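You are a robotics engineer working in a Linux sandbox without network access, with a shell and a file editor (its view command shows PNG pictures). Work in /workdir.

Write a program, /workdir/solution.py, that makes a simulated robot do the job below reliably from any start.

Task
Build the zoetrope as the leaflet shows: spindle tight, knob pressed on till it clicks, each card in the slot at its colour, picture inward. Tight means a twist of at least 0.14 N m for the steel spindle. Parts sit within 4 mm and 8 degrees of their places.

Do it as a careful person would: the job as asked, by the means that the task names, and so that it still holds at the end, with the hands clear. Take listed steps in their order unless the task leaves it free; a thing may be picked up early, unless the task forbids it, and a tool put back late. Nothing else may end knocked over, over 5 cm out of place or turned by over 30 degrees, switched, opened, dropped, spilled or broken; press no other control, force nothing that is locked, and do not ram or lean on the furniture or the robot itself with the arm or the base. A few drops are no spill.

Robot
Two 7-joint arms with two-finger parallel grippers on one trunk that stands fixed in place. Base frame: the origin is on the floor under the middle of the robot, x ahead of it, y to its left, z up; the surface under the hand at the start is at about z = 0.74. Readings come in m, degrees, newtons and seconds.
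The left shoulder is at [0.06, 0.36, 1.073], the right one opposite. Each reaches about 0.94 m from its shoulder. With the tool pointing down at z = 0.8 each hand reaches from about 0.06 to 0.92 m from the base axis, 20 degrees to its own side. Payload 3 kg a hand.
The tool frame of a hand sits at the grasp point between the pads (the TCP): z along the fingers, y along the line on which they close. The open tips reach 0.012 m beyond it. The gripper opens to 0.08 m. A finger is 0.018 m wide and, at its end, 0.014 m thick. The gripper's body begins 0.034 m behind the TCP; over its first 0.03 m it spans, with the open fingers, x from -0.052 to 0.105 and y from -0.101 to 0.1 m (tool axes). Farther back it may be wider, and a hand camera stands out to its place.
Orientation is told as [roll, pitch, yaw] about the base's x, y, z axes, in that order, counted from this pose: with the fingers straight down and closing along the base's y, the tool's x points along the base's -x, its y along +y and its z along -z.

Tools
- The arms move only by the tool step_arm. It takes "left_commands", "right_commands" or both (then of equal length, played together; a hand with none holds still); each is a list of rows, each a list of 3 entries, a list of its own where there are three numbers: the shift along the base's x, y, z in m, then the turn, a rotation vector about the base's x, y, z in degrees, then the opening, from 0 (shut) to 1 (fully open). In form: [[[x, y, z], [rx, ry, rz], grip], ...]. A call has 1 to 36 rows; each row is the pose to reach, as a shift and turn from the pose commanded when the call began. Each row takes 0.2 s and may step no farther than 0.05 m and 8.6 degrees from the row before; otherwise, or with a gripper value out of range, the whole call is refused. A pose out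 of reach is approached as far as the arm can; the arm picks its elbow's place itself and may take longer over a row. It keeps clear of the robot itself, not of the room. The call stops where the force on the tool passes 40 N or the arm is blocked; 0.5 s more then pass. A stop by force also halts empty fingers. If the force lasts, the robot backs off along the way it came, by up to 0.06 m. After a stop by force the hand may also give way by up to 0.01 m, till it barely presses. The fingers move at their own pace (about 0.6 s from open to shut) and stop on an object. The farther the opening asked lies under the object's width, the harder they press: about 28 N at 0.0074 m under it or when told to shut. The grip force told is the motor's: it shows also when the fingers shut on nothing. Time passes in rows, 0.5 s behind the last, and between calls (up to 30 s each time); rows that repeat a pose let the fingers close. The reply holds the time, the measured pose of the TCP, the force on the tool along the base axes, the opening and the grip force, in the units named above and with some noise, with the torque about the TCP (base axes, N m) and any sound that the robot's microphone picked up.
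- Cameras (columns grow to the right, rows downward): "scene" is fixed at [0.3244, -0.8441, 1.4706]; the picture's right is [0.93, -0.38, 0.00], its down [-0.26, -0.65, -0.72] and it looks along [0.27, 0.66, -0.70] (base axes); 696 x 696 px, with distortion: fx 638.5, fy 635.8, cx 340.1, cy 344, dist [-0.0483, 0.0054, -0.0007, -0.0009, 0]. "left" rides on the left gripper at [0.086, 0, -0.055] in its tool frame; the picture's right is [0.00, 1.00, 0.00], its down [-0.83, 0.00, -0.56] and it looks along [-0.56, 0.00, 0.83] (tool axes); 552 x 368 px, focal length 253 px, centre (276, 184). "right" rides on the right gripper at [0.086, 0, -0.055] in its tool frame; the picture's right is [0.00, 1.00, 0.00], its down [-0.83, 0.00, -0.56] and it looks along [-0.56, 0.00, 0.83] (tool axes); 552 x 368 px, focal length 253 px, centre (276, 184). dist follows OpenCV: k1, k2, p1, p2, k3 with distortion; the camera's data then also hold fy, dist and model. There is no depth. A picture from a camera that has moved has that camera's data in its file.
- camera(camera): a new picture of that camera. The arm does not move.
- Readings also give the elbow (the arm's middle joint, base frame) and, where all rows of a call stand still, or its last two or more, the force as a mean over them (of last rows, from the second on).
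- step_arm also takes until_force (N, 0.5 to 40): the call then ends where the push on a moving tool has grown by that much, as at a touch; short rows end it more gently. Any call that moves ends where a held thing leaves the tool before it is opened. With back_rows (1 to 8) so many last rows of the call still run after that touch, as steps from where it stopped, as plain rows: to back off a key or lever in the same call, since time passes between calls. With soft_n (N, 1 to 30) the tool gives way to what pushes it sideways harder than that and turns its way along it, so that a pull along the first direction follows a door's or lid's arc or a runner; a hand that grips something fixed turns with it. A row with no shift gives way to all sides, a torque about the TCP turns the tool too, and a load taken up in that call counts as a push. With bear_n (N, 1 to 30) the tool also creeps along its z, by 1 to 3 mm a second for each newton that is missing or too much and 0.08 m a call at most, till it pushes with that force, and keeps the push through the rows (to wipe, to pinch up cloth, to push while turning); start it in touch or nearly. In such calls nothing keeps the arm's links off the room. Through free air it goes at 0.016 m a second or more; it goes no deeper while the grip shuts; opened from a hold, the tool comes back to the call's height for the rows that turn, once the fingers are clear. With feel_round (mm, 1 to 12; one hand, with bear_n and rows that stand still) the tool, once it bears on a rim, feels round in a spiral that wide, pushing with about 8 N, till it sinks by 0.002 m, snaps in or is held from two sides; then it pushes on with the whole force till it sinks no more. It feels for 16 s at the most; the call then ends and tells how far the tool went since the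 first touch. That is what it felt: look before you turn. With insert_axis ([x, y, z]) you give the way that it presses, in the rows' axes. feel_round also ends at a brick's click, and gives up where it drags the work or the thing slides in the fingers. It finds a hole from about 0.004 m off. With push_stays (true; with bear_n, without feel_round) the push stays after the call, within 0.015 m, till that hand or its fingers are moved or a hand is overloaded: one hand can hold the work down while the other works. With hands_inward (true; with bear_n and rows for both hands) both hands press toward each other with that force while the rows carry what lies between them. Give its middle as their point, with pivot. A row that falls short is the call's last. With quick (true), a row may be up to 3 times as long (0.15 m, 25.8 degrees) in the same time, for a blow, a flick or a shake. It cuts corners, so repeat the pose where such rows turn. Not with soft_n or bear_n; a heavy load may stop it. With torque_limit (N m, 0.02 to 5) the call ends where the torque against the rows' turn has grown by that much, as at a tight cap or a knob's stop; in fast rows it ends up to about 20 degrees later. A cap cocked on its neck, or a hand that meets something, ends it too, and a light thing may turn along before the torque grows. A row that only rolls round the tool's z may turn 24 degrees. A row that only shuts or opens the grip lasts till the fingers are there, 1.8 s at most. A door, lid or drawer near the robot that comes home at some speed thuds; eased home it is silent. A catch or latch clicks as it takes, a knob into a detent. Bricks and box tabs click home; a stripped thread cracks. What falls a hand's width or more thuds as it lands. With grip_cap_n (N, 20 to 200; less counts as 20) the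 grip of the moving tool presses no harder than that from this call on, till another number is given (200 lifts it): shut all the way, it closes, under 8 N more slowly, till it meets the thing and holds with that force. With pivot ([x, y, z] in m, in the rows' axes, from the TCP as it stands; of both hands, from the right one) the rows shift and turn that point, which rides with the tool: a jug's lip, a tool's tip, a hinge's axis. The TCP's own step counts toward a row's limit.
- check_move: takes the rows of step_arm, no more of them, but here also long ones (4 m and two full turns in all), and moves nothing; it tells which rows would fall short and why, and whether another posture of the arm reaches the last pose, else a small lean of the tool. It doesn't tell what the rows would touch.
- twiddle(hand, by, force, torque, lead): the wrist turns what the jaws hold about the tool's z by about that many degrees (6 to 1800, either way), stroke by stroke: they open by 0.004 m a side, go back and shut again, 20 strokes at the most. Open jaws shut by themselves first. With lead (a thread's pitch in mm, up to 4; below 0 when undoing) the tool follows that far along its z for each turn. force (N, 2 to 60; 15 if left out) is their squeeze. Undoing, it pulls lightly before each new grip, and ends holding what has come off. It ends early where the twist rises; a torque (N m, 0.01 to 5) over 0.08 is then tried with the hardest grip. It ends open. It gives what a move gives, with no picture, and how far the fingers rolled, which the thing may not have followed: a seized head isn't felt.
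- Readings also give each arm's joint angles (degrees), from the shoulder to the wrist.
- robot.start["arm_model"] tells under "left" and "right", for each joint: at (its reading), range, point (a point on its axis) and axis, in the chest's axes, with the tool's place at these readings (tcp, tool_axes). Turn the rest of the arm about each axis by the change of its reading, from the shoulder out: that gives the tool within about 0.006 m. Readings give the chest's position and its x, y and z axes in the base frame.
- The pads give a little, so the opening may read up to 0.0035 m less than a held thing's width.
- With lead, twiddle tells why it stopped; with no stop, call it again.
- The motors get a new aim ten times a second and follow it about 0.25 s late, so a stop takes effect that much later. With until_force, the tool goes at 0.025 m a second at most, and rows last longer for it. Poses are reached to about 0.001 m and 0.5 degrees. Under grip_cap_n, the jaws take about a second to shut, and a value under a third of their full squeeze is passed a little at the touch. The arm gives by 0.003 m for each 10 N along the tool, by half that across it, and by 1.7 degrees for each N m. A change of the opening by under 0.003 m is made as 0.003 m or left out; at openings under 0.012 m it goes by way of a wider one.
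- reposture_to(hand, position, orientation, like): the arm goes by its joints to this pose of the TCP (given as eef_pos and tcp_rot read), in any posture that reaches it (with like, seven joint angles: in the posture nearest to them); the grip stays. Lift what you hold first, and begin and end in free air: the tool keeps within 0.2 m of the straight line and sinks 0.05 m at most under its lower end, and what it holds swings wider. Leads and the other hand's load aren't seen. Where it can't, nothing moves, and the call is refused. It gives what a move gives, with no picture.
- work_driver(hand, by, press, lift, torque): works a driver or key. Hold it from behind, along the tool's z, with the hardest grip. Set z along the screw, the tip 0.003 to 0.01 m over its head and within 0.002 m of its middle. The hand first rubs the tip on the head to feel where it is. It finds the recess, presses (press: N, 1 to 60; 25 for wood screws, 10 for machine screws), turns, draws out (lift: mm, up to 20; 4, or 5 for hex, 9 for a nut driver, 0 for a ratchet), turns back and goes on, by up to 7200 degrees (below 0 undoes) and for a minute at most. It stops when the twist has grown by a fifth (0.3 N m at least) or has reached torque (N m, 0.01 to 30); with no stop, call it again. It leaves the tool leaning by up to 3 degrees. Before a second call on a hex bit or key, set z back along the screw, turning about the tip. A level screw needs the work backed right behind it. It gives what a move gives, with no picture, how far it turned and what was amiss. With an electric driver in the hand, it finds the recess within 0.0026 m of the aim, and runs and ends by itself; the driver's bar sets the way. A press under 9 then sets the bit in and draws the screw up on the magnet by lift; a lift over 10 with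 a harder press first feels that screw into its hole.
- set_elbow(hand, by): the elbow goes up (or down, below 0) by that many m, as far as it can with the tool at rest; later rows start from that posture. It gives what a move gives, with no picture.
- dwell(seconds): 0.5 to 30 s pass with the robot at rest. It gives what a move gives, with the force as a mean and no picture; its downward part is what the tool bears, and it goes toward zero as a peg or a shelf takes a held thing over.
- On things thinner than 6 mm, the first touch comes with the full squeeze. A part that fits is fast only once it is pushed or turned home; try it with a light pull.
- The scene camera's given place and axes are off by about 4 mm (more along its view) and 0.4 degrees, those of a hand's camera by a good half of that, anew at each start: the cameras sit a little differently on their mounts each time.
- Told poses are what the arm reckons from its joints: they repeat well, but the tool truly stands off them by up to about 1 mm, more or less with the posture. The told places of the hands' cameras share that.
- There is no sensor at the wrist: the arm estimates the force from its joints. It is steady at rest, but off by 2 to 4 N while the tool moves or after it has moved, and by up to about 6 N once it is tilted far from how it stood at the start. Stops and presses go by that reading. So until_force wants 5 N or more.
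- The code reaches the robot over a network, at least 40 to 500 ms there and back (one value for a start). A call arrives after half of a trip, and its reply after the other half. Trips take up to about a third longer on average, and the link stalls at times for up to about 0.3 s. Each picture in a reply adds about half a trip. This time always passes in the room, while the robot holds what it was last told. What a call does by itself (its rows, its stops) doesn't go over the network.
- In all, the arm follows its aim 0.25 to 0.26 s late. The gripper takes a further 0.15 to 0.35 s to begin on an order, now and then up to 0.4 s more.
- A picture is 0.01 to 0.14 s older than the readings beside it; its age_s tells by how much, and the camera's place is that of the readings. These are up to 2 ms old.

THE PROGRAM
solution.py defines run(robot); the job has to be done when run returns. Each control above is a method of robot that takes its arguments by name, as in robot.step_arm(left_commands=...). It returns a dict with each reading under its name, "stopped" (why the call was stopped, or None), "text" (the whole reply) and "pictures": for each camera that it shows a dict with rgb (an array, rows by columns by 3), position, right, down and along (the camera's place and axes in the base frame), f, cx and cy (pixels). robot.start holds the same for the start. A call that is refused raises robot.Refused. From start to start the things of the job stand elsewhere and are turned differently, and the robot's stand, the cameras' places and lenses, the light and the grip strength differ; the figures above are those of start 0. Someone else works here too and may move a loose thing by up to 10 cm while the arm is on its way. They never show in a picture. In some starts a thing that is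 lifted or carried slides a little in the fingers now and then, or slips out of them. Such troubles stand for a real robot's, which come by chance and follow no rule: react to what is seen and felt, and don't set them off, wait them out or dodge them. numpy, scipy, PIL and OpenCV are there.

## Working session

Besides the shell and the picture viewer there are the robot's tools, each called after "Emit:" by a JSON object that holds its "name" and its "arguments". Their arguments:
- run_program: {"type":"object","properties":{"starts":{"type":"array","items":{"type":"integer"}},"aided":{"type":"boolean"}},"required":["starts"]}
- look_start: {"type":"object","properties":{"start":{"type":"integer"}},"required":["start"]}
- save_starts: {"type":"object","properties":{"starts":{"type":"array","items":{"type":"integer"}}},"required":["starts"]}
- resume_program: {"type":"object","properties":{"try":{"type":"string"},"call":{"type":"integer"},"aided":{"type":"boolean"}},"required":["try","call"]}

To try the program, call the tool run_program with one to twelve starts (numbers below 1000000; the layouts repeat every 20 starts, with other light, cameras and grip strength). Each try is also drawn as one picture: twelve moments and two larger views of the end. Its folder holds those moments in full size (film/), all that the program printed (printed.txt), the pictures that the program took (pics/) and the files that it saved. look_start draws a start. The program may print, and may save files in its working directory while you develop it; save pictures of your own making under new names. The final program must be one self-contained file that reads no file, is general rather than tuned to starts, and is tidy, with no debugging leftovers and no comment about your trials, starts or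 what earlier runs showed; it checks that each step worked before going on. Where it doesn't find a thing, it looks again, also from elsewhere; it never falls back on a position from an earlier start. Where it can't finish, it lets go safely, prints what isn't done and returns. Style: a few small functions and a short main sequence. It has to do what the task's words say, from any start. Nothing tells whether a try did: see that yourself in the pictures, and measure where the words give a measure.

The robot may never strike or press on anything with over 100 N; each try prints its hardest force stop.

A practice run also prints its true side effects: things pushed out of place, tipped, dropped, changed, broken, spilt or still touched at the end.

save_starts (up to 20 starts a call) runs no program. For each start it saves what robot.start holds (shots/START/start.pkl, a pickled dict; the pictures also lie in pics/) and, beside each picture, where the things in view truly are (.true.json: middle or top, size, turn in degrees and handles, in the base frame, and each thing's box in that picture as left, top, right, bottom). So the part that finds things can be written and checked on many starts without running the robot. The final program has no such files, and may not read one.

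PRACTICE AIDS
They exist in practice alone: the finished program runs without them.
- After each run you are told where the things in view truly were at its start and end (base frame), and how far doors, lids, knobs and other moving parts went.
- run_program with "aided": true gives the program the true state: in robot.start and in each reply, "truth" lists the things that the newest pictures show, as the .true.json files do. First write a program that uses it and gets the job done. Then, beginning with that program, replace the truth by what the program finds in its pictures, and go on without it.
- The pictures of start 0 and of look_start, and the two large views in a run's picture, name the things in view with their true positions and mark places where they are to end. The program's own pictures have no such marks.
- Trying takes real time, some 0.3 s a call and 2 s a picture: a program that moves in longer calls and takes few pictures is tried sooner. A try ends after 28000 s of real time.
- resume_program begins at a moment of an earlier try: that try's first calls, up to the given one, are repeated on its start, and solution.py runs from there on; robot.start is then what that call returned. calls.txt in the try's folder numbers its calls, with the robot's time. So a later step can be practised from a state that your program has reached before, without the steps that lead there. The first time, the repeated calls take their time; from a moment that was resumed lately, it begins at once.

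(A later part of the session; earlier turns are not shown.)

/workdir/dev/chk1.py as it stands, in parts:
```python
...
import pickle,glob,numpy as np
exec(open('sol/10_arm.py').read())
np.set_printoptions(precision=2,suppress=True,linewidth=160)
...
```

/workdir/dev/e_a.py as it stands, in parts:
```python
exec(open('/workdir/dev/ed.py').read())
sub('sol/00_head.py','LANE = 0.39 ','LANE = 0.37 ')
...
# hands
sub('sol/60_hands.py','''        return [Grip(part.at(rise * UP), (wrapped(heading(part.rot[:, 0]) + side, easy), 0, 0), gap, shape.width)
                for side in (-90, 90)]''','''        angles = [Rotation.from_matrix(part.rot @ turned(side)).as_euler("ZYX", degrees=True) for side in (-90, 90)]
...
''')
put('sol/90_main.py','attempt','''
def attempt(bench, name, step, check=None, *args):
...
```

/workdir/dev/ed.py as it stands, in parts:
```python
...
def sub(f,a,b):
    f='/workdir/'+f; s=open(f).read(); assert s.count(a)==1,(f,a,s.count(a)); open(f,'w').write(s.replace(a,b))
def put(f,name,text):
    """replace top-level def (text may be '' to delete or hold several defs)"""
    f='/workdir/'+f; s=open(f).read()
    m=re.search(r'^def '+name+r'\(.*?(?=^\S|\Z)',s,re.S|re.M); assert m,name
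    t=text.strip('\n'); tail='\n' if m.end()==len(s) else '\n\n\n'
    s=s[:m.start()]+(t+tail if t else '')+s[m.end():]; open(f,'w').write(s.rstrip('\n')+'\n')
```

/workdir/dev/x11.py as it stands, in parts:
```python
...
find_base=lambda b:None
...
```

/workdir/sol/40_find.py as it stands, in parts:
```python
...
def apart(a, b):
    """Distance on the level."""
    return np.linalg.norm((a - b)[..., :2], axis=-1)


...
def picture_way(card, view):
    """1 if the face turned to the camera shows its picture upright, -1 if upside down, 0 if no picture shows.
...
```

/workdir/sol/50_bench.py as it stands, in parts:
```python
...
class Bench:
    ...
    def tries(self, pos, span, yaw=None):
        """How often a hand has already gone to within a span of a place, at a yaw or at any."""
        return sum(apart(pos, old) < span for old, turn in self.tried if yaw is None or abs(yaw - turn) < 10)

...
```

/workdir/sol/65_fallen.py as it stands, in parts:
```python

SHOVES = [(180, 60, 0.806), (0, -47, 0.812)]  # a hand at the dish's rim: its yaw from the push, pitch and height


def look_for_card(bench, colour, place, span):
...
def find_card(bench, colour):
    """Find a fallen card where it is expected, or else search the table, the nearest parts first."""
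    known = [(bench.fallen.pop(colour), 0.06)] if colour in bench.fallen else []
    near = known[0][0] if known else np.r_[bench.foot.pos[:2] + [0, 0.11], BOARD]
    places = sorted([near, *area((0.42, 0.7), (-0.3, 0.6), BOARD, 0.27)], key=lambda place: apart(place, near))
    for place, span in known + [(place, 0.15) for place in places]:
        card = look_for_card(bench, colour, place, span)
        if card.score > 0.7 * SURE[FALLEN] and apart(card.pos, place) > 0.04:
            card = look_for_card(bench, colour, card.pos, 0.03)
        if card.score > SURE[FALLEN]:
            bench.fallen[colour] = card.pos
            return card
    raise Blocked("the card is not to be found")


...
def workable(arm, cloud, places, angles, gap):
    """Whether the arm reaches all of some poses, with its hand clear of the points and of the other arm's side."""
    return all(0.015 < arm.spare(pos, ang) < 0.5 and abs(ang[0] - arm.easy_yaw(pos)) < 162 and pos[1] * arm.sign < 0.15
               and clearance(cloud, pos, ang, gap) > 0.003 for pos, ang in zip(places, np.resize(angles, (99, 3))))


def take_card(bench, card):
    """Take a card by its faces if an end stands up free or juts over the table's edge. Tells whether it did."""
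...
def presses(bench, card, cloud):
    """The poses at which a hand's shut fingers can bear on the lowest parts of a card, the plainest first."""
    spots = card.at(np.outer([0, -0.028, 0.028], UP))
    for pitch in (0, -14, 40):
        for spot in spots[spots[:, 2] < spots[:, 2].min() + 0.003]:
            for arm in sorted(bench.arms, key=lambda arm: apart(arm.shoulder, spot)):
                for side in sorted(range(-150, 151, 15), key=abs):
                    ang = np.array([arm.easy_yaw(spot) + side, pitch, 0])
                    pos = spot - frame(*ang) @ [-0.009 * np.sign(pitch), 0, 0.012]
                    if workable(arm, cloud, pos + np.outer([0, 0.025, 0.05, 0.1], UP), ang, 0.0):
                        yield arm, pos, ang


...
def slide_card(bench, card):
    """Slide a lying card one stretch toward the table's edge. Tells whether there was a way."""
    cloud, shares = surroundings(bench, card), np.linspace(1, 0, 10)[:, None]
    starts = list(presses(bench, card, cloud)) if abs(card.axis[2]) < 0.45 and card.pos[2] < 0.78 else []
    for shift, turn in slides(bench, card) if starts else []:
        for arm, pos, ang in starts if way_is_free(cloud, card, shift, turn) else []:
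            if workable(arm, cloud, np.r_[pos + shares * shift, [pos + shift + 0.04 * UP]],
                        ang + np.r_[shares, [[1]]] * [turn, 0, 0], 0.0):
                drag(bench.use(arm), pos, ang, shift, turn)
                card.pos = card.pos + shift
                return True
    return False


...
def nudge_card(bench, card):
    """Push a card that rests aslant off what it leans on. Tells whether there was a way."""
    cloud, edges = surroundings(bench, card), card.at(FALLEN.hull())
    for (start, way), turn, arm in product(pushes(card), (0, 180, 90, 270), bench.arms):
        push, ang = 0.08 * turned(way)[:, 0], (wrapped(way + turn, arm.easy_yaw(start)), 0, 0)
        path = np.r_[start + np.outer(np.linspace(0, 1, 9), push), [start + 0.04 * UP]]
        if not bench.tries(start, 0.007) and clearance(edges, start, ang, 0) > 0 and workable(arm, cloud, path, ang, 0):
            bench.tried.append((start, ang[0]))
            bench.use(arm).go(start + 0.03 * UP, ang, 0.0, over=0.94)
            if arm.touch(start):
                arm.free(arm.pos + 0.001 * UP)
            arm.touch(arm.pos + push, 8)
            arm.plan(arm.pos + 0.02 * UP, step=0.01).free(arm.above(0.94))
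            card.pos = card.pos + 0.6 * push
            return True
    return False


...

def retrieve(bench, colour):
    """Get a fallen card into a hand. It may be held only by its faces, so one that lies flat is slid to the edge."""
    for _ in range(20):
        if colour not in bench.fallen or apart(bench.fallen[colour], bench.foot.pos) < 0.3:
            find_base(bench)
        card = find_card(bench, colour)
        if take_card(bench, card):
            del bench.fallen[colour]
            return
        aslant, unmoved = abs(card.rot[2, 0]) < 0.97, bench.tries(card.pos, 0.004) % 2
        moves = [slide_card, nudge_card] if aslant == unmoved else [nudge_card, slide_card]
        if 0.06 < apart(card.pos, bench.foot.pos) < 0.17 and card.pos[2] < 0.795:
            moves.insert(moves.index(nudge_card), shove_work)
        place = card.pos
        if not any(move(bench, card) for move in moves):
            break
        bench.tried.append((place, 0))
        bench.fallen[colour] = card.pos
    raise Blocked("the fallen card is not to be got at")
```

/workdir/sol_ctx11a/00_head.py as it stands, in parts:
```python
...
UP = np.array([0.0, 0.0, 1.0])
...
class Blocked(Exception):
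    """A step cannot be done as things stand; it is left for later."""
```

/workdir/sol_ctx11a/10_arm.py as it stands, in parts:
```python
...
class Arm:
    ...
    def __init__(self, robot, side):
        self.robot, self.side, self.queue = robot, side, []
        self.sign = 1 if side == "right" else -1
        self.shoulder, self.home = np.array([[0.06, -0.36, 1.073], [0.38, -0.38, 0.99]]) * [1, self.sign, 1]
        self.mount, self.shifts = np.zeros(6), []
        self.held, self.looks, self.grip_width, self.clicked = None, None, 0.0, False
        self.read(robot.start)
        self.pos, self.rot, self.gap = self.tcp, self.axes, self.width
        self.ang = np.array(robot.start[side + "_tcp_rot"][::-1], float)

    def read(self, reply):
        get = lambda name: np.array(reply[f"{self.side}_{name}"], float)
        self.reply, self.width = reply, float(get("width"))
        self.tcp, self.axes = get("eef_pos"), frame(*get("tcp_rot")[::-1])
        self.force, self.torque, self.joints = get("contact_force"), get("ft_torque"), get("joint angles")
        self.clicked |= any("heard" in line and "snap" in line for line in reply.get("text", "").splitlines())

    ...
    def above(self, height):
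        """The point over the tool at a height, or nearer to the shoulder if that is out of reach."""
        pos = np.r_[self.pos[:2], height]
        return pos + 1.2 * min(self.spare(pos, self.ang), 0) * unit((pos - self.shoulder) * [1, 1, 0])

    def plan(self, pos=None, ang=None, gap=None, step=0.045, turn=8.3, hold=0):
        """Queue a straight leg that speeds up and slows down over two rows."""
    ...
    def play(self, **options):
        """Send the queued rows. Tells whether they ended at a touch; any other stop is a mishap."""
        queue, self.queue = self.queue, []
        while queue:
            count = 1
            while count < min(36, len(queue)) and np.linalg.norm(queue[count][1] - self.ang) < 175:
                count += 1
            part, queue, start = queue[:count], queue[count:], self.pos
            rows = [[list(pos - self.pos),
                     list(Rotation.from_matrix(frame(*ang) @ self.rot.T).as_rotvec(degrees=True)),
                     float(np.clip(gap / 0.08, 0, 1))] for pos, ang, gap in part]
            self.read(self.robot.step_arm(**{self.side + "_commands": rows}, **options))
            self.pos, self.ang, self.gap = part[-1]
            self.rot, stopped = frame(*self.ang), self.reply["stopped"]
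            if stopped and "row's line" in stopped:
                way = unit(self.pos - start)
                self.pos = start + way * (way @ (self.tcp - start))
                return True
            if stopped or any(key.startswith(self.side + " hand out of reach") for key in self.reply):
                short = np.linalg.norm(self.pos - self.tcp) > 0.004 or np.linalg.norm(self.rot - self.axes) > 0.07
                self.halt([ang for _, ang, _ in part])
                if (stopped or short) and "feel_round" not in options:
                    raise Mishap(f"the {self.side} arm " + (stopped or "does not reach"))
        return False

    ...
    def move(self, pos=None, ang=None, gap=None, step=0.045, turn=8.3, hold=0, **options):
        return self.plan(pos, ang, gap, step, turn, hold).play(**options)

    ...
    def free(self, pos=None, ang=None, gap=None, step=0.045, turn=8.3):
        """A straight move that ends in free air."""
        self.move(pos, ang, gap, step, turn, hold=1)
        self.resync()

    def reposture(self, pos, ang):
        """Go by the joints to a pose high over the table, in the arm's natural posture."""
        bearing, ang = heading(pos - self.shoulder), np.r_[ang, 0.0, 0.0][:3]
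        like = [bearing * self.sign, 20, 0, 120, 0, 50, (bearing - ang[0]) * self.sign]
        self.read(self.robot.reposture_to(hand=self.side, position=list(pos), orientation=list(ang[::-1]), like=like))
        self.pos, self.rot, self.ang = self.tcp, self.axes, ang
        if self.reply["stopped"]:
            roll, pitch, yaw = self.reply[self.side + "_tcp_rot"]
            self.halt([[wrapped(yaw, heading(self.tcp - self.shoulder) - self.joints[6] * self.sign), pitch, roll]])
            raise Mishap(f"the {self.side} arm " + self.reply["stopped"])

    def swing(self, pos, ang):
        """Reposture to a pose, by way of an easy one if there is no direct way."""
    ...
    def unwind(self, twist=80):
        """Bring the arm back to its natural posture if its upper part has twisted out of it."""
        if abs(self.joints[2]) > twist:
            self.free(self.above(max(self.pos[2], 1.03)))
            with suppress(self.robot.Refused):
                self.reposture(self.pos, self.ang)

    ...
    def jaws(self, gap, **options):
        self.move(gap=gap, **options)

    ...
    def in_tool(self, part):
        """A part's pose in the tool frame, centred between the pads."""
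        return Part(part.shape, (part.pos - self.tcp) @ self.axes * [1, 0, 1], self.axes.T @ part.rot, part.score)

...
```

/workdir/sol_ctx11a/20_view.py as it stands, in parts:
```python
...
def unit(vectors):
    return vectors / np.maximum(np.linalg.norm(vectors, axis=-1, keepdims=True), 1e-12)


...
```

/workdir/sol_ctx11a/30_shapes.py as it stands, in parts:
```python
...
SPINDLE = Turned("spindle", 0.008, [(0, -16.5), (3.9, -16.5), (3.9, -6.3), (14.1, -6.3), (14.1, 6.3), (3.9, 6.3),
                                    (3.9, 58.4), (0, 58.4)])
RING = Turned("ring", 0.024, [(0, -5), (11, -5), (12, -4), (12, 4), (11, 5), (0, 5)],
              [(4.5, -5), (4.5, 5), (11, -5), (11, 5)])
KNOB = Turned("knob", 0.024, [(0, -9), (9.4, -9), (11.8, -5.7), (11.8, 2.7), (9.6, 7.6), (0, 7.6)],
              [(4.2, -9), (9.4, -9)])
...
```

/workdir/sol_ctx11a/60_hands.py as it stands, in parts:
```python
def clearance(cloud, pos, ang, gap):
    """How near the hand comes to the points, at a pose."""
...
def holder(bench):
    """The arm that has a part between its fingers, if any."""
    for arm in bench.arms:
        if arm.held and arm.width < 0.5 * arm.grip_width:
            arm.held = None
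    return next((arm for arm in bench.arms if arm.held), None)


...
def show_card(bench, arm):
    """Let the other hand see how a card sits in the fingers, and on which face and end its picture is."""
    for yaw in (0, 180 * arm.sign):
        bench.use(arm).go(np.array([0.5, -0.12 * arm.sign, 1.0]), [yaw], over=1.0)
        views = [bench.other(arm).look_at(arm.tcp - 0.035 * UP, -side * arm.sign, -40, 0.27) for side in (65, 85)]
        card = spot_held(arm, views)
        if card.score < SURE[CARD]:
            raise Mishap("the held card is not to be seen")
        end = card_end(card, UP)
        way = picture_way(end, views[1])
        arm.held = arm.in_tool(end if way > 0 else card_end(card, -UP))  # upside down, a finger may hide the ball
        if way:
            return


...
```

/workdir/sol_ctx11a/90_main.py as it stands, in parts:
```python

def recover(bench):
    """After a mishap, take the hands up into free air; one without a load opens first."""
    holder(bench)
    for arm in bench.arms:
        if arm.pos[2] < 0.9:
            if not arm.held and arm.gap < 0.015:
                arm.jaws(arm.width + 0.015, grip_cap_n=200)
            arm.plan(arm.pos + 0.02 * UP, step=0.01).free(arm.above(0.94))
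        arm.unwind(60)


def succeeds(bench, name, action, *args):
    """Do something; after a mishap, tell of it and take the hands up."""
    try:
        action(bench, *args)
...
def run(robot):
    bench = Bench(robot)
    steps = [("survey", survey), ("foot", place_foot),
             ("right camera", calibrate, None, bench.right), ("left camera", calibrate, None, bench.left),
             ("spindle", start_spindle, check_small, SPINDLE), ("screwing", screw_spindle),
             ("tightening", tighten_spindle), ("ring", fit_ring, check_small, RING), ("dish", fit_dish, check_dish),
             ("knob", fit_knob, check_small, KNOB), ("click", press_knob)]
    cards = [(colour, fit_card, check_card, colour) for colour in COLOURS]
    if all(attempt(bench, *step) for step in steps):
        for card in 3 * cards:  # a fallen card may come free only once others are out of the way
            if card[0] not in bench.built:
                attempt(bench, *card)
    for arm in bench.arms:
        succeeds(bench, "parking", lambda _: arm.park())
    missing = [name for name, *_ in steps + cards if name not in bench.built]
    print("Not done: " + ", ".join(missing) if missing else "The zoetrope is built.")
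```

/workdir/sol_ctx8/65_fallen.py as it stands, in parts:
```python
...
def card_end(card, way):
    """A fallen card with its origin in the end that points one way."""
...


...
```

```bash
cd /workdir; for s in 301 304 308 313 315 319; do echo "#### $s"; sed -n '/DROP/,$p' runs/055_start$s/log.txt | grep -v "swing\|text\|survey" | sed 's/np.float64//g; s/look_for_card \[[^]]*\]/L/; s/array//g' | cut -c1-170; done | head -190
```

```text
#### 301
DROP orange ([0.593, 0.397, 0.759], -30.0, 90)
== orange #77 t155.8 real395
   #83 p23 L 0.06 [0.5927 0.3964 0.7611] s0.75 h-120 az-0.01 nz-1.00 err[-0.3 -0.6  2.1] tilt90
   #87 p23 drag left [0.5781 0.3716 0.7759] [-149.   40.    0.] [-0.1645 -0.095   0.    ] 0
   #93 p26 L 0.06 [0.4908 0.341  0.7609] s0.57 h60 az0.01 nz-1.00 err[-0.2  0.   1.9] tilt90
   #99 p29 L 0.03 [0.4909 0.341  0.7607] s0.69 h-121 az0.00 nz-1.00 err[-0.1 -0.   1.7] tilt90
   #103 p29 drag left [0.4909 0.341  0.7727] [-48.   0.   0.] [-0.1256 -0.0336  0.    ] 0
   #109 p32 L 0.06 [0.3659 0.3077 0.7619] s0.00 h-103 az1.00 nz0.01 err[-93.1 -25.3   7.9] tilt100
   #115 p35 L 0.15 [0.4593 0.3333 0.7559] s0.44 h64 az0.16 nz-0.92 err[0.3 0.3 1.9] tilt100
   #121 p38 L 0.03 [0.4592 0.3328 0.7559] s0.70 h64 az0.17 nz-0.93 err[ 0.2 -0.2  1.9] tilt100
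   #125 p38 nudge_card True (([0.5136, 0.349 , 0.771 ]), (-179.21671906268136))
   #131 p41 L 0.06 [0.446  0.3358 0.7429] s0.72 h81 az-0.00 nz-1.00 err[ 0.  -0.2  1.9] tilt90
   #135 p41 drag left [0.446  0.3358 0.7549] [-49.   0.   0.] [-0.07  0.    0.  ] 0
   #141 p44 L 0.06 [0.388  0.3357 0.7427] s0.68 h80 az-0.00 nz-1.00 err[-0.  -0.3  1.7] tilt90
RESULT lane orange ([0.388, 0.336, 0.741], -10.0, 90)
DROP green ([0.513, 0.456, 0.759], -118.0, 90)
== green #148 t328.3 real711
   #154 p48 L 0.06 [0.5127 0.4552 0.7611] s0.75 h-28 az-0.01 nz-1.00 err[-0.3 -0.8  2.1] tilt90
   #158 p48 drag left [0.5127 0.4552 0.7731] [-33.   0.   0.] [-0.1386  0.08    0.    ] 0
   #164 p51 L 0.06 [0.4471 0.4965 0.7735] s0.46 h-17 az0.85 nz-0.53 err[-11.9  10.5  17.5] tilt107
   #170 p54 L 0.03 [0.459  0.4864 0.7574] s0.75 h-29 az0.28 nz-0.95 err[-0.   0.4  1.4] tilt107
   #174 p54 nudge_card True (([0.5235, 0.4728, 0.771 ]), (-182.45961257844792))
   #180 p57 L 0.06 [0.4239 0.4882 0.7434] s0.75 h-30 az-0.01 nz-1.00 err[-0.1  0.2  2.4] tilt90
RESULT lane green ([0.424, 0.488, 0.741], -120.0, 90)
DROP purple ([0.637, 0.394, 0.798], -1.0, 20)
== purple #187 t417.7 real787
   #195 p61 L 0.06 [0.6375 0.3937 0.7986] s0.39 h-91 az0.94 nz-0.34 err[ 0.5 -0.3  0.6] tilt20
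   #199 p61 nudge_card True (([0.6778, 0.3976, 0.818 ]), (-91.79927217005351))
   #205 p64 L 0.06 [0.6245 0.3709 0.7598] s0.77 h86 az0.01 nz-1.00 err[ 0.5 -1.1  0.8] tilt90
   #211 p67 L 0.03 [0.6243 0.3709 0.7601] s0.75 h-94 az-0.01 nz-1.00 err[ 0.3 -1.1  1.1] tilt90
      REACH 216 left row 8 (row 8: the arm would meet the robot's body; short by 0.005 m and 0.0 degrees) [0.4085, 0.2864, 0.8979] [0.0, 39.9, 163.2] [-110.5, 44.5, 93.5,
!! #216 purple: the left arm does not reach
      REACH 219 left row 2 (row 2: the arm would meet the robot's body; short by 0.037 m and 0.0 degrees) [0.4091, 0.2858, 0.9942] [0.0, 40.1, 163.2] [-163.7, 30.8, 151.0
      REACH 220 left row 1 (row 1: the arm would meet the robot's body; short by 0.036 m and 0.0 degrees) [0.409, 0.2859, 0.9942] [0.0, 40.1, 163.2] [-163.7, 30.8, 151.0,
!! #220 purple: the left arm does not reach
      REACH 221 left row 1 (row 1: the arm would meet the robot's body; short by 0.036 m and 0.0 degrees) [0.409, 0.2859, 0.9942] [0.0, 40.1, 163.2] [-163.7, 30.8, 151.0,
      REACH 222 left row 1 (row 1: the arm would meet the robot's body; short by 0.036 m and 0.0 degrees) [0.409, 0.2859, 0.9942] [0.0, 40.1, 163.2] [-163.7, 30.8, 151.0,
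!! #222 purple: the left arm does not reach
      REACH 223 left row 1 (row 1: the arm would meet the robot's body; short by 0.036 m and 0.0 degrees) [0.409, 0.2859, 0.9942] [0.0, 40.1, 163.2] [-163.7, 30.8, 151.0,
      REACH 224 left row 1 (row 1: the arm would meet the robot's body; short by 0.036 m and 0.0 degrees) [0.409, 0.2859, 0.9942] [0.0, 40.1, 163.2] [-163.7, 30.8, 151.0,
!! #224 purple: the left arm does not reach
      REACH 225 left row 1 (row 1: the arm would meet the robot's body; short by 0.036 m and 0.0 degrees) [0.409, 0.2859, 0.9942] [0.0, 40.1, 163.2] [-163.7, 30.8, 151.0,
RESULT mishaps purple
      REACH 226 left row 1 (row 1: the arm would meet the robot's body; short by 0.036 m and 0.0 degrees) [0.409, 0.2859, 0.9942] [0.0, 40.1, 163.2] [-163.7, 30.8, 151.0,
Traceback (most recent call last):
  File "solution.py", line 1917, in run
    try: _run(Dev.robot)
         ~~~~^^^^^^^^^^^
  File "solution.py", line 1943, in _run
    p=b.rack.at([r.uniform(-.14,.03),r.uniform(-.12,.08),0]); dump(b,c,np.r_[p[:2],r.uniform(.9,.98)],r.uniform(-120,0)); b.left.look(); log('DROP',c,tc(c+' zoe'))
                                                              ~~~~^^^^^^^^^^^^^^^^^^^^^^^^^^^^^^^^^^^^^^^^^^^^^^^^^^^^^^
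  File "solution.py", line 1934, in dump
    arm.go(grip.pos+.03*UP,grip.ang,.024); arm.free(grip.pos); arm.jaws(0.0); arm.plan(arm.pos+.02*UP,step=.01).plan(arm.pos+.11*UP).plan(pos,[yaw]).play(); arm.jaws(.02)
    ~~~~~~^^^^^^^^^^^^^^^^^^^^^^^^^^^^^^^
  File "solution.py", line 182, in go
    self.unwind()
    ~~~~~~~~~~~^^
  File "solution.py", line 174, in unwind
    self.free(self.above(max(self.pos[2], 1.03)))
    ~~~~~~~~~^^^^^^^^^^^^^^^^^^^^^^^^^^^^^^^^^^^^
  File "solution.py", line 147, in free
    self.move(pos, ang, gap, step, turn, hold=1)
    ~~~~~~~~~^^^^^^^^^^^^^^^^^^^^^^^^^^^^^^^^^^^
  File "solution.py", line 137, in move
    return self.plan(pos, ang, gap, step, turn, hold).play(**options)
           ~~~~~~~~~~~~~~~~~~~~~~~~~~~~~~~~~~~~~~~~~~~~~~~^^^^^^^^^^^
  File "solution.py", line 127, in play
    raise Mishap(f"the {self.side} arm " + (stopped or "does not reach"))
<run_path>.Mishap: the left arm does not reach

#### 304
DROP orange ([0.567, 0.302, 0.759], -108.0, 90)
== orange #77 t156.5 real386
   #83 p23 L 0.06 [0.5671 0.3025 0.7607] s0.75 h162 az-0.00 nz-1.00 err[0.1 0.5 1.7] tilt90
   #87 p23 drag left [0.5666 0.3018 0.7757] [-126.   40.    0.] [-0.19  0.    0.  ] 0
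   #93 p26 L 0.06 [0.4448 0.3061 0.778 ] s0.29 h-33 az0.87 nz-0.48 err[-16.2   5.1  20. ] tilt71
   #99 p29 L 0.03 [0.4615 0.3008 0.7599] s0.75 h-25 az0.33 nz-0.93 err[ 0.5 -0.2  1.9] tilt71
   #103 p29 nudge_card True (([0.526 , 0.2956, 0.771 ]), (-176.1373758510199))
   #109 p32 L 0.06 [0.4209 0.2996 0.7437] s0.78 h-29 az-0.00 nz-1.00 err[ 0.9 -0.4  2.7] tilt90
RESULT lane orange ([0.42, 0.3, 0.741], -119.0, 90)
DROP green ([0.526, 0.274, 0.759], 0.0, 90)
== green #116 t251.8 real592
   #122 p36 L 0.06 [0.5266 0.2739 0.7609] s0.77 h-90 az-0.01 nz-1.00 err[ 0.6 -0.1  1.9] tilt90
   #126 p36 drag left [0.5266 0.2739 0.7729] [-55.   0.   0.] [-0.1545 -0.0414  0.    ] 0
   #132 p39 L 0.06 [0.4336 0.2915 0.7432] s0.26 h-28 az0.00 nz-1.00 err[-34.4  33.5 -15.8] tilt88
   #138 p42 L 0.03 [0.4687 0.2582 0.7602] s0.65 h-84 az-0.02 nz-0.33 err[0.7 0.2 1.2] tilt88
   #142 p42 nudge_card True (([0.4969, 0.261 , 0.771 ]), (-173.518945671462))
   #148 p45 L 0.06 [0.4427 0.2557 0.7451] s0.75 h-83 az-0.04 nz-1.00 err[ 0.7 -0.3  2.1] tilt88
   #152 p45 drag left [0.4427 0.2557 0.7571] [-60.   0.   0.] [-0.07  0.    0.  ] 0
   #158 p48 L 0.06 [0.3731 0.2553 0.7454] s0.75 h97 az0.04 nz-1.00 err[0.1 0.3 2.4] tilt88
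RESULT lane green ([0.373, 0.255, 0.743], -173.0, 88)
DROP purple ([0.639, 0.195, 0.795], -79.0, 28)
== purple #165 t371.3 real741
   #171 p52 L 0.06 [0.6391 0.1958 0.8012] s0.36 h10 az0.91 nz-0.40 err[0.1 0.8 6.2] tilt28
   #175 p52 shut_on card [0.6559 0.1988 0.8396] s0.00 err[2.1 0.8 3.2] tilt24 w0.0017 ang[-71.   4. -24.] held[ 8.   0.  -5.6]
RESULT taken purple
      SLIDE 178 purple z [ -0.3 -45.2 135. ] tilt 90 z 0.9201 jaws _run
DROP teal ([0.488, 0.298, 0.759], -32.0, 90)
== teal #185 t409.3 real773
   #191 p56 L 0.06 [0.4884 0.298  0.7612] s0.73 h59 az-0.01 nz-1.00 err[ 0.4 -0.   2.2] tilt90
   #195 p56 drag left [0.4884 0.298  0.7732] [-53.   0.   0.] [-0.1126 -0.065   0.    ] 0
   #201 p59 L 0.06 [0.4581 0.2799 0.7585] s0.74 h62 az0.22 nz-0.92 err[ 0.1 -0.1  2.5] tilt103
   #207 p62 L 0.03 [0.4585 0.2799 0.7579] s0.74 h-118 az-0.22 nz-0.93 err[ 0.5 -0.1  1.9] tilt103
   #211 p62 nudge_card True (([0.5142, 0.3021, 0.771 ]), (-174.3211042926041))
   #217 p65 L 0.06 [0.4372 0.2756 0.7446] s0.75 h81 az0.02 nz-1.00 err[0.2 0.6 3.6] tilt90
   #221 p65 drag left [0.4372 0.2756 0.7566] [-58.   0.   0.] [-0.0676 -0.0181  0.    ] 0
   #227 p68 L 0.06 [0.379  0.259  0.7441] s0.74 h81 az0.02 nz-1.00 err[-0.  -0.   3.1] tilt90
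RESULT lane teal ([0.379, 0.259, 0.741], -9.0, 90)
END 514.0 858.3022608757019 []
end 514.0 227 858.3022785186768
#### 308
DROP green ([0.659, 0.318, 0.798], -90.0, 17)
== green #77 t162.2 real382
   #83 p23 L 0.06 [0.6577 0.3188 0.8003] s0.41 h-8 az0.95 nz-0.30 err[-1.3  0.8  2.3] tilt17
   #87 p23 shut_on card [0.6704 0.3171 0.8402] s0.00 err[-0.3  0.8  1.3] tilt17 w0.0017 ang[-86.   4. -17.] held[ 8.3 -0.  -6. ]
RESULT taken green
DROP orange ([0.618, 0.393, 0.759], -87.0, 90)
== orange #97 t201.7 real467
   #103 p27 L 0.06 [0.6174 0.3936 0.7602] s0.76 h-177 az-0.00 nz-1.00 err[-0.6  0.6  1.2] tilt90
   #108 p27 drag left [0.6174 0.3936 0.7722] [-27.   0.   0.] [-0.22  0.    0.  ] 0
   #114 p30 L 0.06 [0.3959 0.3926 0.7607] s-0.00 h-149 az1.00 nz0.05 err[-99.1  -3.4   3.7] tilt70
   #120 p33 L 0.15 [0.4937 0.3972 0.7582] s0.38 h10 az0.33 nz-0.93 err[-1.3  1.2  1.2] tilt70
   #126 p36 L 0.03 [0.4939 0.3972 0.7576] s0.71 h-170 az-0.31 nz-0.94 err[-1.1  1.2  0.6] tilt70
   #131 p36 nudge_card True (([0.5586, 0.3886, 0.771 ]), (-195.8204099882865))
   #137 p39 L 0.06 [0.4552 0.4074 0.7427] s0.78 h7 az0.00 nz-1.00 err[-0.8  1.4  1.7] tilt90
   #141 p39 drag left [0.4552 0.4074 0.7547] [-38.   0.   0.] [-0.0866  0.05    0.    ] 0
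   #147 p42 L 0.06 [0.3806 0.4511 0.7424] s0.71 h7 az0.00 nz-1.00 err[-0.4  1.1  1.4] tilt90
RESULT lane orange ([0.381, 0.45, 0.741], -84.0, 90)
DROP teal ([0.493, 0.424, 0.755], -80.0, 107)
== teal #154 t346.4 real712
   #162 p46 L 0.06 [0.4925 0.4247 0.7564] s0.76 h-168 az-0.28 nz-0.95 err[-0.5  0.7  1.4] tilt107
   #167 p46 nudge_card True (([0.5584, 0.4194, 0.771 ]), (-194.48172022850565))
   #173 p49 L 0.06 [0.4598 0.4331 0.7428] s0.76 h-168 az-0.01 nz-1.00 err[-1.2  0.1  1.8] tilt90
   #177 p49 drag left [0.4598 0.4331 0.7548] [-35.   0.   0.] [-0.0866  0.05    0.    ] 0
   #183 p52 L 0.06 [0.3883 0.4768 0.7428] s0.76 h-167 az-0.00 nz-1.00 err[-0.7  0.8  1.8] tilt90
RESULT lane teal ([0.389, 0.476, 0.741], -77.0, 90)
DROP purple ([0.633, 0.377, 0.759], -89.0, 90)
== purple #190 t437.1 real783
   #196 p56 L 0.06 [0.6321 0.3779 0.7597] s0.78 h-179 az0.01 nz-1.00 err[-0.9  0.9  0.7] tilt90
   #201 p56 drag left [0.6041 0.3773 0.7719] [-43.   0.   0.] [-0.22  0.    0.  ] 0
   #207 p59 L 0.06 [0.4791 0.3889 0.7918] s0.30 h29 az0.93 nz-0.20 err[-24.9  15.9  32.8] tilt90
   #213 p62 L 0.03 [0.5031 0.3734 0.7595] s0.75 h-15 az-0.00 nz-1.00 err[-0.9  0.4  0.5] tilt90
   #217 p62 drag left [0.5031 0.3734 0.7715] [-43.   0.   0.] [-0.13  0.    0.  ] 0
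   #223 p65 L 0.06 [0.4364 0.3807 0.7822] s0.30 h-108 az1.00 nz-0.01 err[-39.6   7.7  29.2] tilt73
   #229 p68 L 0.03 [0.4755 0.3739 0.7532] s0.75 h167 az-0.28 nz-0.96 err[-0.5  0.9  0.2] tilt73
   #234 p68 nudge_card True (([0.5367, 0.3604, 0.771 ]), (-191.59966161069482))
   #240 p71 L 0.06 [0.4537 0.3794 0.7416] s0.75 h-10 az0.02 nz-1.00 err[-0.3  1.4  0.6] tilt90
   #244 p71 drag left [0.4537 0.3794 0.7536] [-42.   0.   0.] [-0.0866  0.05    0.    ] 0
   #250 p74 L 0.06 [0.3811 0.4254 0.7421] s0.75 h172 az-0.00 nz-1.00 err[-0.9  1.4  1.1] tilt90
RESULT lane purple ([0.382, 0.424, 0.741], -98.0, 90)
END 594.5 911.5182971954346 []
end 594.5 250 911.518315076828
#### 313
DROP brown ([0.473, 0.193, 0.759], -30.0, 90)
== brown #77 t163.5 real409
   #83 p23 L 0.06 [0.4738 0.1933 0.7609] s0.70 h61 az0.00 nz-1.00 err[0.8 0.3 1.9] tilt90
   #87 p23 drag left [0.4738 0.1933 0.7729] [-37.   0.   0.] [-0.1  0.   0. ] 0
   #93 p26 L 0.06 [0.4415 0.1936 0.7559] s0.70 h-114 az-0.15 nz-0.94 err[0.5 0.6 2.9] tilt98
   #99 p29 L 0.03 [0.4416 0.1935 0.7554] s0.71 h-114 az-0.15 nz-0.92 err[0.6 0.5 2.4] tilt98
   #103 p29 nudge_card True (([0.4931, 0.205 , 0.771 ]), (-4.133478686715364))
   #109 p32 L 0.06 [0.4325 0.1989 0.7435] s0.71 h80 az0.01 nz-1.00 err[ 0.5 -0.1  2.5] tilt90
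   #113 p32 drag left [0.4325 0.1989 0.7555] [-83.   0.   0.] [-0.0606  0.035   0.    ] 0
   #119 p35 L 0.06 [0.3824 0.2285 0.743 ] s0.73 h81 az0.01 nz-1.00 err[0.4 0.5 2. ] tilt90
RESULT lane brown ([0.382, 0.228, 0.741], -9.0, 90)
DROP black ([0.554, 0.365, 0.759], -110.0, 90)
== black #126 t283.3 real658
   #132 p39 L 0.06 [0.5541 0.3651 0.7609] s0.73 h160 az0.01 nz-1.00 err[0.1 0.1 1.9] tilt90
   #136 p39 drag left [0.5541 0.3651 0.7729] [-44.   0.   0.] [-0.1835 -0.0492  0.    ] 0
   #142 p42 L 0.06 [0.4384 0.3516 0.7973] s0.25 h-25 az0.97 nz-0.25 err[-28.6   9.6  38.3] tilt90
   #148 p45 L 0.03 [0.4671 0.3419 0.761 ] s0.69 h-20 az-0.01 nz-1.00 err[ 0.1 -0.1  2. ] tilt90
   #152 p45 drag left [0.4671 0.3419 0.773 ] [-48.   0.   0.] [-0.0966 -0.0259  0.    ] 0
   #158 p48 L 0.06 [0.4459 0.3361 0.7558] s0.68 h-19 az0.26 nz-0.96 err[-0.1  1.1  1.8] tilt106
   #164 p51 L 0.03 [0.4458 0.3358 0.7551] s0.72 h-19 az0.27 nz-0.96 err[-0.2  0.8  1.1] tilt106
   #168 p51 nudge_card True (([0.5116, 0.3303, 0.771 ]), (-176.7275506166838))
   #174 p54 L 0.06 [0.4198 0.335  0.7433] s0.74 h165 az0.00 nz-1.00 err[0.8 1.  2.3] tilt90
RESULT lane black ([0.419, 0.334, 0.741], -105.0, 90)
      STOP 178 stopped in row 13 (left hand): the held thing left the tool; the commanded pose is now the measured one
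Traceback (most recent call last):
  File "solution.py", line 1917, in run
    try: _run(Dev.robot)
         ~~~~^^^^^^^^^^^
  File "solution.py", line 1943, in _run
    p=b.rack.at([r.uniform(-.14,.03),r.uniform(-.12,.08),0]); dump(b,c,np.r_[p[:2],r.uniform(.9,.98)],r.uniform(-120,0)); b.left.look(); log('DROP',c,tc(c+' zoe'))
                                                              ~~~~^^^^^^^^^^^^^^^^^^^^^^^^^^^^^^^^^^^^^^^^^^^^^^^^^^^^^^
  File "solution.py", line 1934, in dump
    arm.go(grip.pos+.03*UP,grip.ang,.024); arm.free(grip.pos); arm.jaws(0.0); arm.plan(arm.pos+.02*UP,step=.01).plan(arm.pos+.11*UP).plan(pos,[yaw]).play(); arm.jaws(.02)
                                                                              ~~~~~~~~~~~~~~~~~~~~~~~~~~~~~~~~~~~~~~~~~~~~~~~~~~~~~~~~~~~~~~~~~~~~~~~~~~~^^
  File "solution.py", line 127, in play
    raise Mishap(f"the {self.side} arm " + (stopped or "does not reach"))
```

```bash
cd /workdir; for s in 315 319; do echo "#### $s"; sed -n '/DROP/,$p' runs/055_start$s/log.txt | grep -v "swing\|text\|survey" | sed 's/np.float64//g; s/look_for_card \[[^]]*\]/L/; s/array//g' | cut -c1-130; done | head -90; grep -h "REACH" runs/0[45]*/log.txt | sed 's/REACH [0-9]* //; s/row [0-9]*//g; s/short by.*//' | sort | uniq -c
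```

```text
#### 315
DROP green ([0.538, 0.38, 0.759], -115.0, 90)
== green #88 t172.3 real381
   #94 p25 L 0.06 [0.5374 0.3787 0.761 ] s0.75 h-25 az-0.00 nz-1.00 err[-0.6 -1.3  2. ] tilt90
   #98 p25 drag left [0.5374 0.3787 0.773 ] [-43.   0.   0.] [-0.1645  0.095   0.    ] 0
   #104 p28 L 0.06 [0.4383 0.4331 0.7881] s0.23 h166 az0.99 nz-0.13 err[-42.7  19.1  33.1] tilt106
   #110 p31 L 0.03 [0.4804 0.4134 0.7568] s0.72 h-26 az0.26 nz-0.95 err[-0.6 -0.6  1.8] tilt106
   #114 p31 nudge_card True (([0.5461, 0.4056, 0.771 ]), (-176.26900657015875))
   #120 p34 L 0.06 [0.4485 0.413  0.7431] s0.72 h-30 az-0.01 nz-1.00 err[-0.5 -1.   2.1] tilt90
   #124 p34 drag left [0.4485 0.413  0.7551] [-37.   0.   0.] [-0.07  0.    0.  ] 0
   #130 p37 L 0.06 [0.39   0.4145 0.7436] s0.72 h-30 az-0.01 nz-1.00 err[-0.  -0.5  2.6] tilt90
RESULT lane green ([0.39, 0.415, 0.741], -120.0, 90)
DROP orange ([0.663, 0.348, 0.796], -84.0, 26)
== orange #137 t285.8 real609
   #145 p41 L 0.06 [0.662  0.3476 0.7989] s0.43 h0 az0.90 nz-0.44 err[-1.  -0.4  2.9] tilt26
   #149 p41 shut_on card [0.6806 0.3477 0.8366] s0.00 err[ 1.  -0.4  1.9] tilt26 w0.0018 ang[-82.   4. -26.] held[15.  -0.  -5.9]
RESULT taken orange
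DROP purple ([0.556, 0.269, 0.759], -108.0, 90)
== purple #159 t327.1 real644
   #165 p45 L 0.06 [0.5558 0.2673 0.7607] s0.79 h-18 az-0.01 nz-1.00 err[-0.2 -1.7  1.7] tilt90
   #169 p45 drag left [0.5558 0.2673 0.7727] [-56.   0.   0.] [-0.1835 -0.0492  0.    ] 0
   #175 p48 L 0.06 [0.4304 0.2692 0.7549] s0.10 h165 az0.23 nz-0.97 err[-62.6  16.2   0.9] tilt74
   #181 p51 L 0.15 [0.4928 0.252  0.7558] s0.69 h-16 az0.27 nz-0.96 err[-0.2 -1.   1.8] tilt74
   #187 p54 L 0.03 [0.4927 0.252  0.7561] s0.78 h-16 az0.27 nz-0.96 err[-0.3 -1.   2.1] tilt74
   #191 p54 nudge_card True (([0.5588, 0.2508, 0.771 ]), (-172.24128859986914))
   #197 p57 L 0.06 [0.4636 0.2484 0.7431] s0.76 h-15 az0.01 nz-1.00 err[-0.4 -0.6  2.1] tilt90
   #201 p57 drag left [0.4636 0.2484 0.7551] [-60.   0.   0.] [-0.0966 -0.0259  0.    ] 0
   #207 p60 L 0.06 [0.3779 0.2232 0.7429] s0.78 h-12 az0.00 nz-1.00 err[-0.1 -0.8  1.9] tilt90
RESULT lane purple ([0.378, 0.224, 0.741], -102.0, 90)
DROP teal ([0.628, 0.189, 0.741], 1.0, 90)
== teal #214 t456.6 real751
   #220 p64 L 0.06 [0.6279 0.1869 0.7437] s0.75 h-89 az-0.01 nz-1.00 err[-0.1 -2.1  2.7] tilt90
   #225 p64 drag left [0.6279 0.1869 0.7557] [-62.   0.   0.] [-0.1556 -0.1556  0.    ] 0
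   #231 p67 L 0.06 [0.4867 0.042  0.7436] s0.78 h-91 az0.00 nz-1.00 err[-0.3 -1.   2.6] tilt90
   #235 p67 drag left [0.4867 0.042  0.7556] [-82.   0.   0.] [-0.1131  0.1131  0.    ] 0
   #241 p70 L 0.06 [0.3931 0.1362 0.744 ] s0.76 h-90 az-0.01 nz-1.00 err[-0.9 -0.8  3. ] tilt90
RESULT lane teal ([0.394, 0.137, 0.741], 0.0, 90)
END 528.4 814.5548100471497 []
end 528.4 241 814.5548286437988
#### 319
DROP green ([0.604, 0.208, 0.8], -6.0, 0)
== green #77 t175.0 real378
   #83 p23 L 0.06 [0.6042 0.2086 0.8018] s0.47 h-98 az1.00 nz-0.02 err[0.2 0.6 1.8] tilt0
   #87 p23 shut_on card [0.6041 0.2079 0.8438] s0.00 err[0.2 0.6 1.8] tilt1 w0.0017 ang[-186.    0.   -1.] held[ 0.2 -0.  -5.9]
RESULT taken green
DROP brown ([0.595, 0.328, 0.759], -9.0, 90)
== brown #97 t222.7 real478
   #103 p27 L 0.06 [0.5953 0.3288 0.7604] s0.79 h-99 az0.00 nz-1.00 err[0.3 0.8 1.4] tilt90
   #108 p27 drag left [0.5953 0.3288 0.7724] [-18.   0.   0.] [-0.22  0.    0.  ] 0
   #114 p30 L 0.06 [0.4239 0.2691 0.8002] s0.06 h-77 az0.97 nz-0.00 err[-74.1 -57.9  42.2] tilt90
   #120 p33 L 0.15 [0.4983 0.3274 0.7579] s0.40 h-93 az0.00 nz-0.03 err[ 0.3  0.4 -0.1] tilt90
   #126 p36 L 0.03 [0.4979 0.3277 0.7587] s0.28 h-92 az-0.00 nz-0.05 err[-0.1  0.7  0.7] tilt90
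   #130 p36 nudge_card True (([0.5208, 0.3269, 0.771 ]), (-182.07294266884495))
   #136 p39 L 0.06 [0.4771 0.3286 0.7419] s0.78 h88 az-0.01 nz-1.00 err[0.1 0.6 0.9] tilt90
   #140 p39 drag left [0.4771 0.3286 0.7539] [-49.   0.   0.] [-0.1  0.   0. ] 0
   #146 p42 L 0.06 [0.3856 0.3301 0.7424] s0.79 h88 az-0.01 nz-1.00 err[-0.4  0.1  1.4] tilt90
RESULT lane brown ([0.386, 0.33, 0.741], 178.0, 90)
DROP black ([0.467, 0.287, 0.751], -64.0, 102)
== black #153 t376.0 real680
   #159 p46 L 0.06 [0.4671 0.287  0.7532] s0.58 h27 az0.20 nz-0.98 err[ 0.1 -0.   2.2] tilt102
   #163 p46 drag left [0.4427 0.2745 0.7595] [-58.   0.   0.] [-0.0966 -0.0259  0.    ] 0
   #169 p49 L 0.06 [0.4585 0.2859 0.7514] s0.54 h29 az0.21 nz-0.96 err[-0.5  0.9  1.4] tilt101
   #175 p52 L 0.03 [0.4585 0.2853 0.7523] s0.48 h28 az0.19 nz-0.98 err[-0.5  0.3  2.3] tilt101
   #179 p52 drag left [0.4328 0.2668 0.7609] [-103.  -14.    0.] [-0.0866  0.05    0.    ] 0
   #187 p55 L 0.06 [0.4544 0.2894 0.7424] s0.62 h31 az0.01 nz-1.00 err[-0.6  0.4  1.4] tilt90
   #193 p58 L 0.03 [0.4545 0.2893 0.7424] s0.64 h31 az-0.00 nz-1.00 err[-0.5  0.3  1.4] tilt90
   #197 p58 drag left [0.4545 0.2893 0.7544] [-55.   0.   0.] [-0.0866  0.05    0.    ] 0
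   #203 p61 L 0.06 [0.379  0.3351 0.7423] s0.64 h-145 az-0.00 nz-1.00 err[-0.   0.1  1.3] tilt90
RESULT lane black ([0.379, 0.335, 0.741], -55.0, 90)
DROP teal ([0.573, 0.314, 0.759], -54.0, 90)
== teal #210 t532.3 real800
   #216 p65 L 0.06 [0.5726 0.3147 0.7607] s0.75 h36 az-0.00 nz-1.00 err[-0.4  0.7  1.7] tilt90
   #220 p65 drag left [0.5726 0.3147 0.7727] [-50.   0.   0.] [-0.19  0.    0.  ] 0
   #226 p68 L 0.06 [0.4543 0.3021 0.7857] s0.24 h117 az0.92 nz0.05 err[-38.7 -10.9  28.7] tilt74
   #232 p71 L 0.03 [0.493  0.3132 0.7582] s0.74 h-140 az-0.26 nz-0.94 err[-0.   0.2  1.2] tilt74
   #236 p71 nudge_card True (([0.5559, 0.3253, 0.771 ]), (-181.74542058169354))
   #242 p74 L 0.06 [0.4613 0.3093 0.7433] s0.76 h-125 az-0.01 nz-1.00 err[ 0.3 -0.7  2.3] tilt90
   #246 p74 drag left [0.4613 0.3093 0.7553] [-52.   0.   0.] [-0.0919 -0.0919  0.    ] 0
   #252 p77 L 0.06 [0.3872 0.2335 0.7436] s0.76 h-126 az-0.00 nz-1.00 err[ 0.2 -0.5  2.6] tilt90
RESULT lane teal ([0.387, 0.234, 0.741], -36.0, 90)
END 651.0 906.935756444931 []
end 651.0 252 906.9357731342316
      6       left  (: joint 5 at its end (1 is at the shoulder); 
      9       left  (: joint 5, 6 at its end (1 is at the shoulder); 
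      2       left  (: the arm is stretched; 
      9       left  (: the arm would meet the robot's body; 
      6       right  (: joint 6 at its end (1 is at the shoulder); 
      5       right  (: the arm is stretched; 
      2       right  (: the arm would meet the robot's body; 
```

```bash
cd /workdir; python - <<'E'
exec(open('dev/ed.py').read())
F='sol/65_fallen.py'
put(F,'retrieve','''
def retrieve(bench, colour):
    """Get a fallen card into a hand. It may be held only by its faces, so one that lies flat is slid to the edge."""
    for _ in range(20):
        if colour not in bench.fallen or apart(bench.fallen[colour], bench.foot.pos) < 0.3:
            find_base(bench)
        card = find_card(bench, colour)
        if take_card(bench, card):
            del bench.fallen[colour]
            return
        shove = [shove_work] if 0.06 < apart(card.pos, bench.foot.pos) < 0.17 and card.pos[2] < 0.795 else []
        moves = [slide_card, *shove] if abs(card.rot[2, 0]) > 0.99 else [*shove, nudge_card, slide_card]
        if not any(move(bench, card) for move in moves):
            break
        bench.fallen[colour] = card.pos
    raise Blocked("the fallen card is not to be got at")
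''')
sub(F,'known = [(bench.fallen.pop(colour), 0.06)]','known = [(bench.fallen.pop(colour), 0.12)]')
sub(F,'''                    if workable(arm, cloud, pos + np.outer([0, 0.025, 0.05, 0.1], UP), ang, 0.0):
''','''                    if workable(arm, cloud, pos + RISE, ang, 0.0) and not bench.tries(pos, 0.003, ang[0]):
''')
sub(F,'''            if workable(arm, cloud, np.r_[pos + shares * shift, [pos + shift + 0.04 * UP]],
                        ang + np.r_[shares, [[1]]] * [turn, 0, 0], 0.0):
''','''            if (workable(arm, cloud, pos + shift + RISE, ang + [turn, 0, 0], 0.0)
                    and workable(arm, cloud, pos + shares * shift, ang + shares * [turn, 0, 0], 0.0)):
                bench.tried.append((pos, ang[0]))
''')
sub(F,'''        path = np.r_[start + np.outer(np.linspace(0, 1, 9), push), [start + 0.04 * UP]]
        if not bench.tries(start, 0.007) and clearance(edges, start, ang, 0) > 0 and workable(arm, cloud, path, ang, 0):''','''        if (not bench.tries(start, 0.007) and clearance(edges, start, ang, 0.0) > 0
                and workable(arm, cloud, np.r_[start + RISE, np.linspace(start, start + push, 9)], ang, 0.0)):''')
sub(F,'''its yaw from the push, pitch and height
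''','''its yaw from the push, pitch and height
RISE = np.outer([0, 0.025, 0.05, 0.1, 0.15], UP)  # a hand's way up from a pose
''')
A='sol/10_arm.py'
sub(A,'''        """The point over the tool at a height, or nearer to the shoulder if that is out of reach."""
        pos = np.r_[self.pos[:2], height]
        return pos + 1.2 * min(self.spare(pos, self.ang), 0) * unit((pos - self.shoulder) * [1, 1, 0])''','''        """The point over the tool at a height, or beside it if that is too far from the shoulder or too near."""
        pos = np.r_[self.pos[:2], height]
        spare = self.spare(pos, self.ang)
        return pos + 1.2 * (spare - np.clip(spare, 0, 0.5)) * unit((pos - self.shoulder) * [1, 1, 0])''')
sub(A,'''self.held, self.looks, self.grip_width, self.clicked = None, None, 0.0, False''','''self.held, self.looks, self.grip_width, self.clicked, self.stuck = None, None, 0.0, False, False''')
sub(A,'''                if (stopped or short) and "feel_round" not in options:
''','''                if (stopped or short) and "feel_round" not in options:
                    self.stuck = not stopped
''')
sub(A,'''        self.pos, self.rot, self.ang = self.tcp, self.axes, ang
''','''        self.pos, self.rot, self.ang, self.stuck = self.tcp, self.axes, ang, False
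''')
M='sol/90_main.py'
sub(M,'''    steps = [("survey", survey), ("foot", place_foot),
             ("right camera", calibrate, None, bench.right), ("left camera", calibrate, None, bench.left),
             ("spindle", start_spindle, check_small, SPINDLE), ("screwing", screw_spindle),
             ("tightening", tighten_spindle), ("ring", fit_ring, check_small, RING), ("dish", fit_dish, check_dish),
             ("knob", fit_knob, check_small, KNOB), ("click", press_knob)]''','''    steps = [("survey", survey),
             ("right camera", calibrate, None, bench.right), ("left camera", calibrate, None, bench.left),
             ("spindle", start_spindle, check_small, SPINDLE), ("screwing", screw_spindle),
             ("tightening", tighten_spindle), ("ring", fit_ring, check_small, RING), ("dish", fit_dish, check_dish),
             ("knob", fit_knob, check_small, KNOB), ("click", press_knob)]''')
sub(M,'3 * cards','4 * cards')
put(M,'recover','''
def recover(bench):
    """After a mishap, take the hands up into free air; one without a load opens first, one that is stuck goes home."""
    holder(bench)
    for arm in bench.arms:
        with suppress(Mishap):
            if arm.pos[2] < 0.9:
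                if not arm.held and arm.gap < 0.015:
                    arm.jaws(arm.width + 0.015, grip_cap_n=200)
                arm.plan(arm.pos + 0.02 * UP, step=0.01).free(arm.above(0.94))
            arm.unwind(60)
        if arm.stuck and arm.pos[2] > 0.9:
            arm.swing(arm.home, [0])
''')
H='sol/60_hands.py'
sub(H,'''    """Let the other hand see how a card sits in the fingers, and on which face and end its picture is."""
''','''    """Let the other hand see how a card sits in the fingers, and on which face and end its picture is.

    A card that is held by a corner counts as upside down, so that it is taken anew.
    """
''')
sub(H,'''        way = picture_way(end, views[1])
        arm.held = arm.in_tool(end if way > 0 else card_end(card, -UP))  # upside down, a finger may hide the ball
''','''        way = picture_way(end, views[1])  # upside down, a finger may hide the ball
        arm.held = arm.in_tool(end if way > 0 and apart(end.pos, arm.tcp) < 0.011 else card_end(card, -UP))
''')
E
grep -n "def recover" -B2 -A3 sol/*.py | head; awk 'length>120{print FILENAME": "FNR}' sol/*.py
```

```text
sol/90_main.py-1-
sol/90_main.py-2-
sol/90_main.py:3:def recover(bench):
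sol/90_main.py-4-    """After a mishap, take the hands up into free air; one without a load opens first, one that is stuck goes home."""
sol/90_main.py-5-    holder(bench)
sol/90_main.py-6-    for arm in bench.arms:
```

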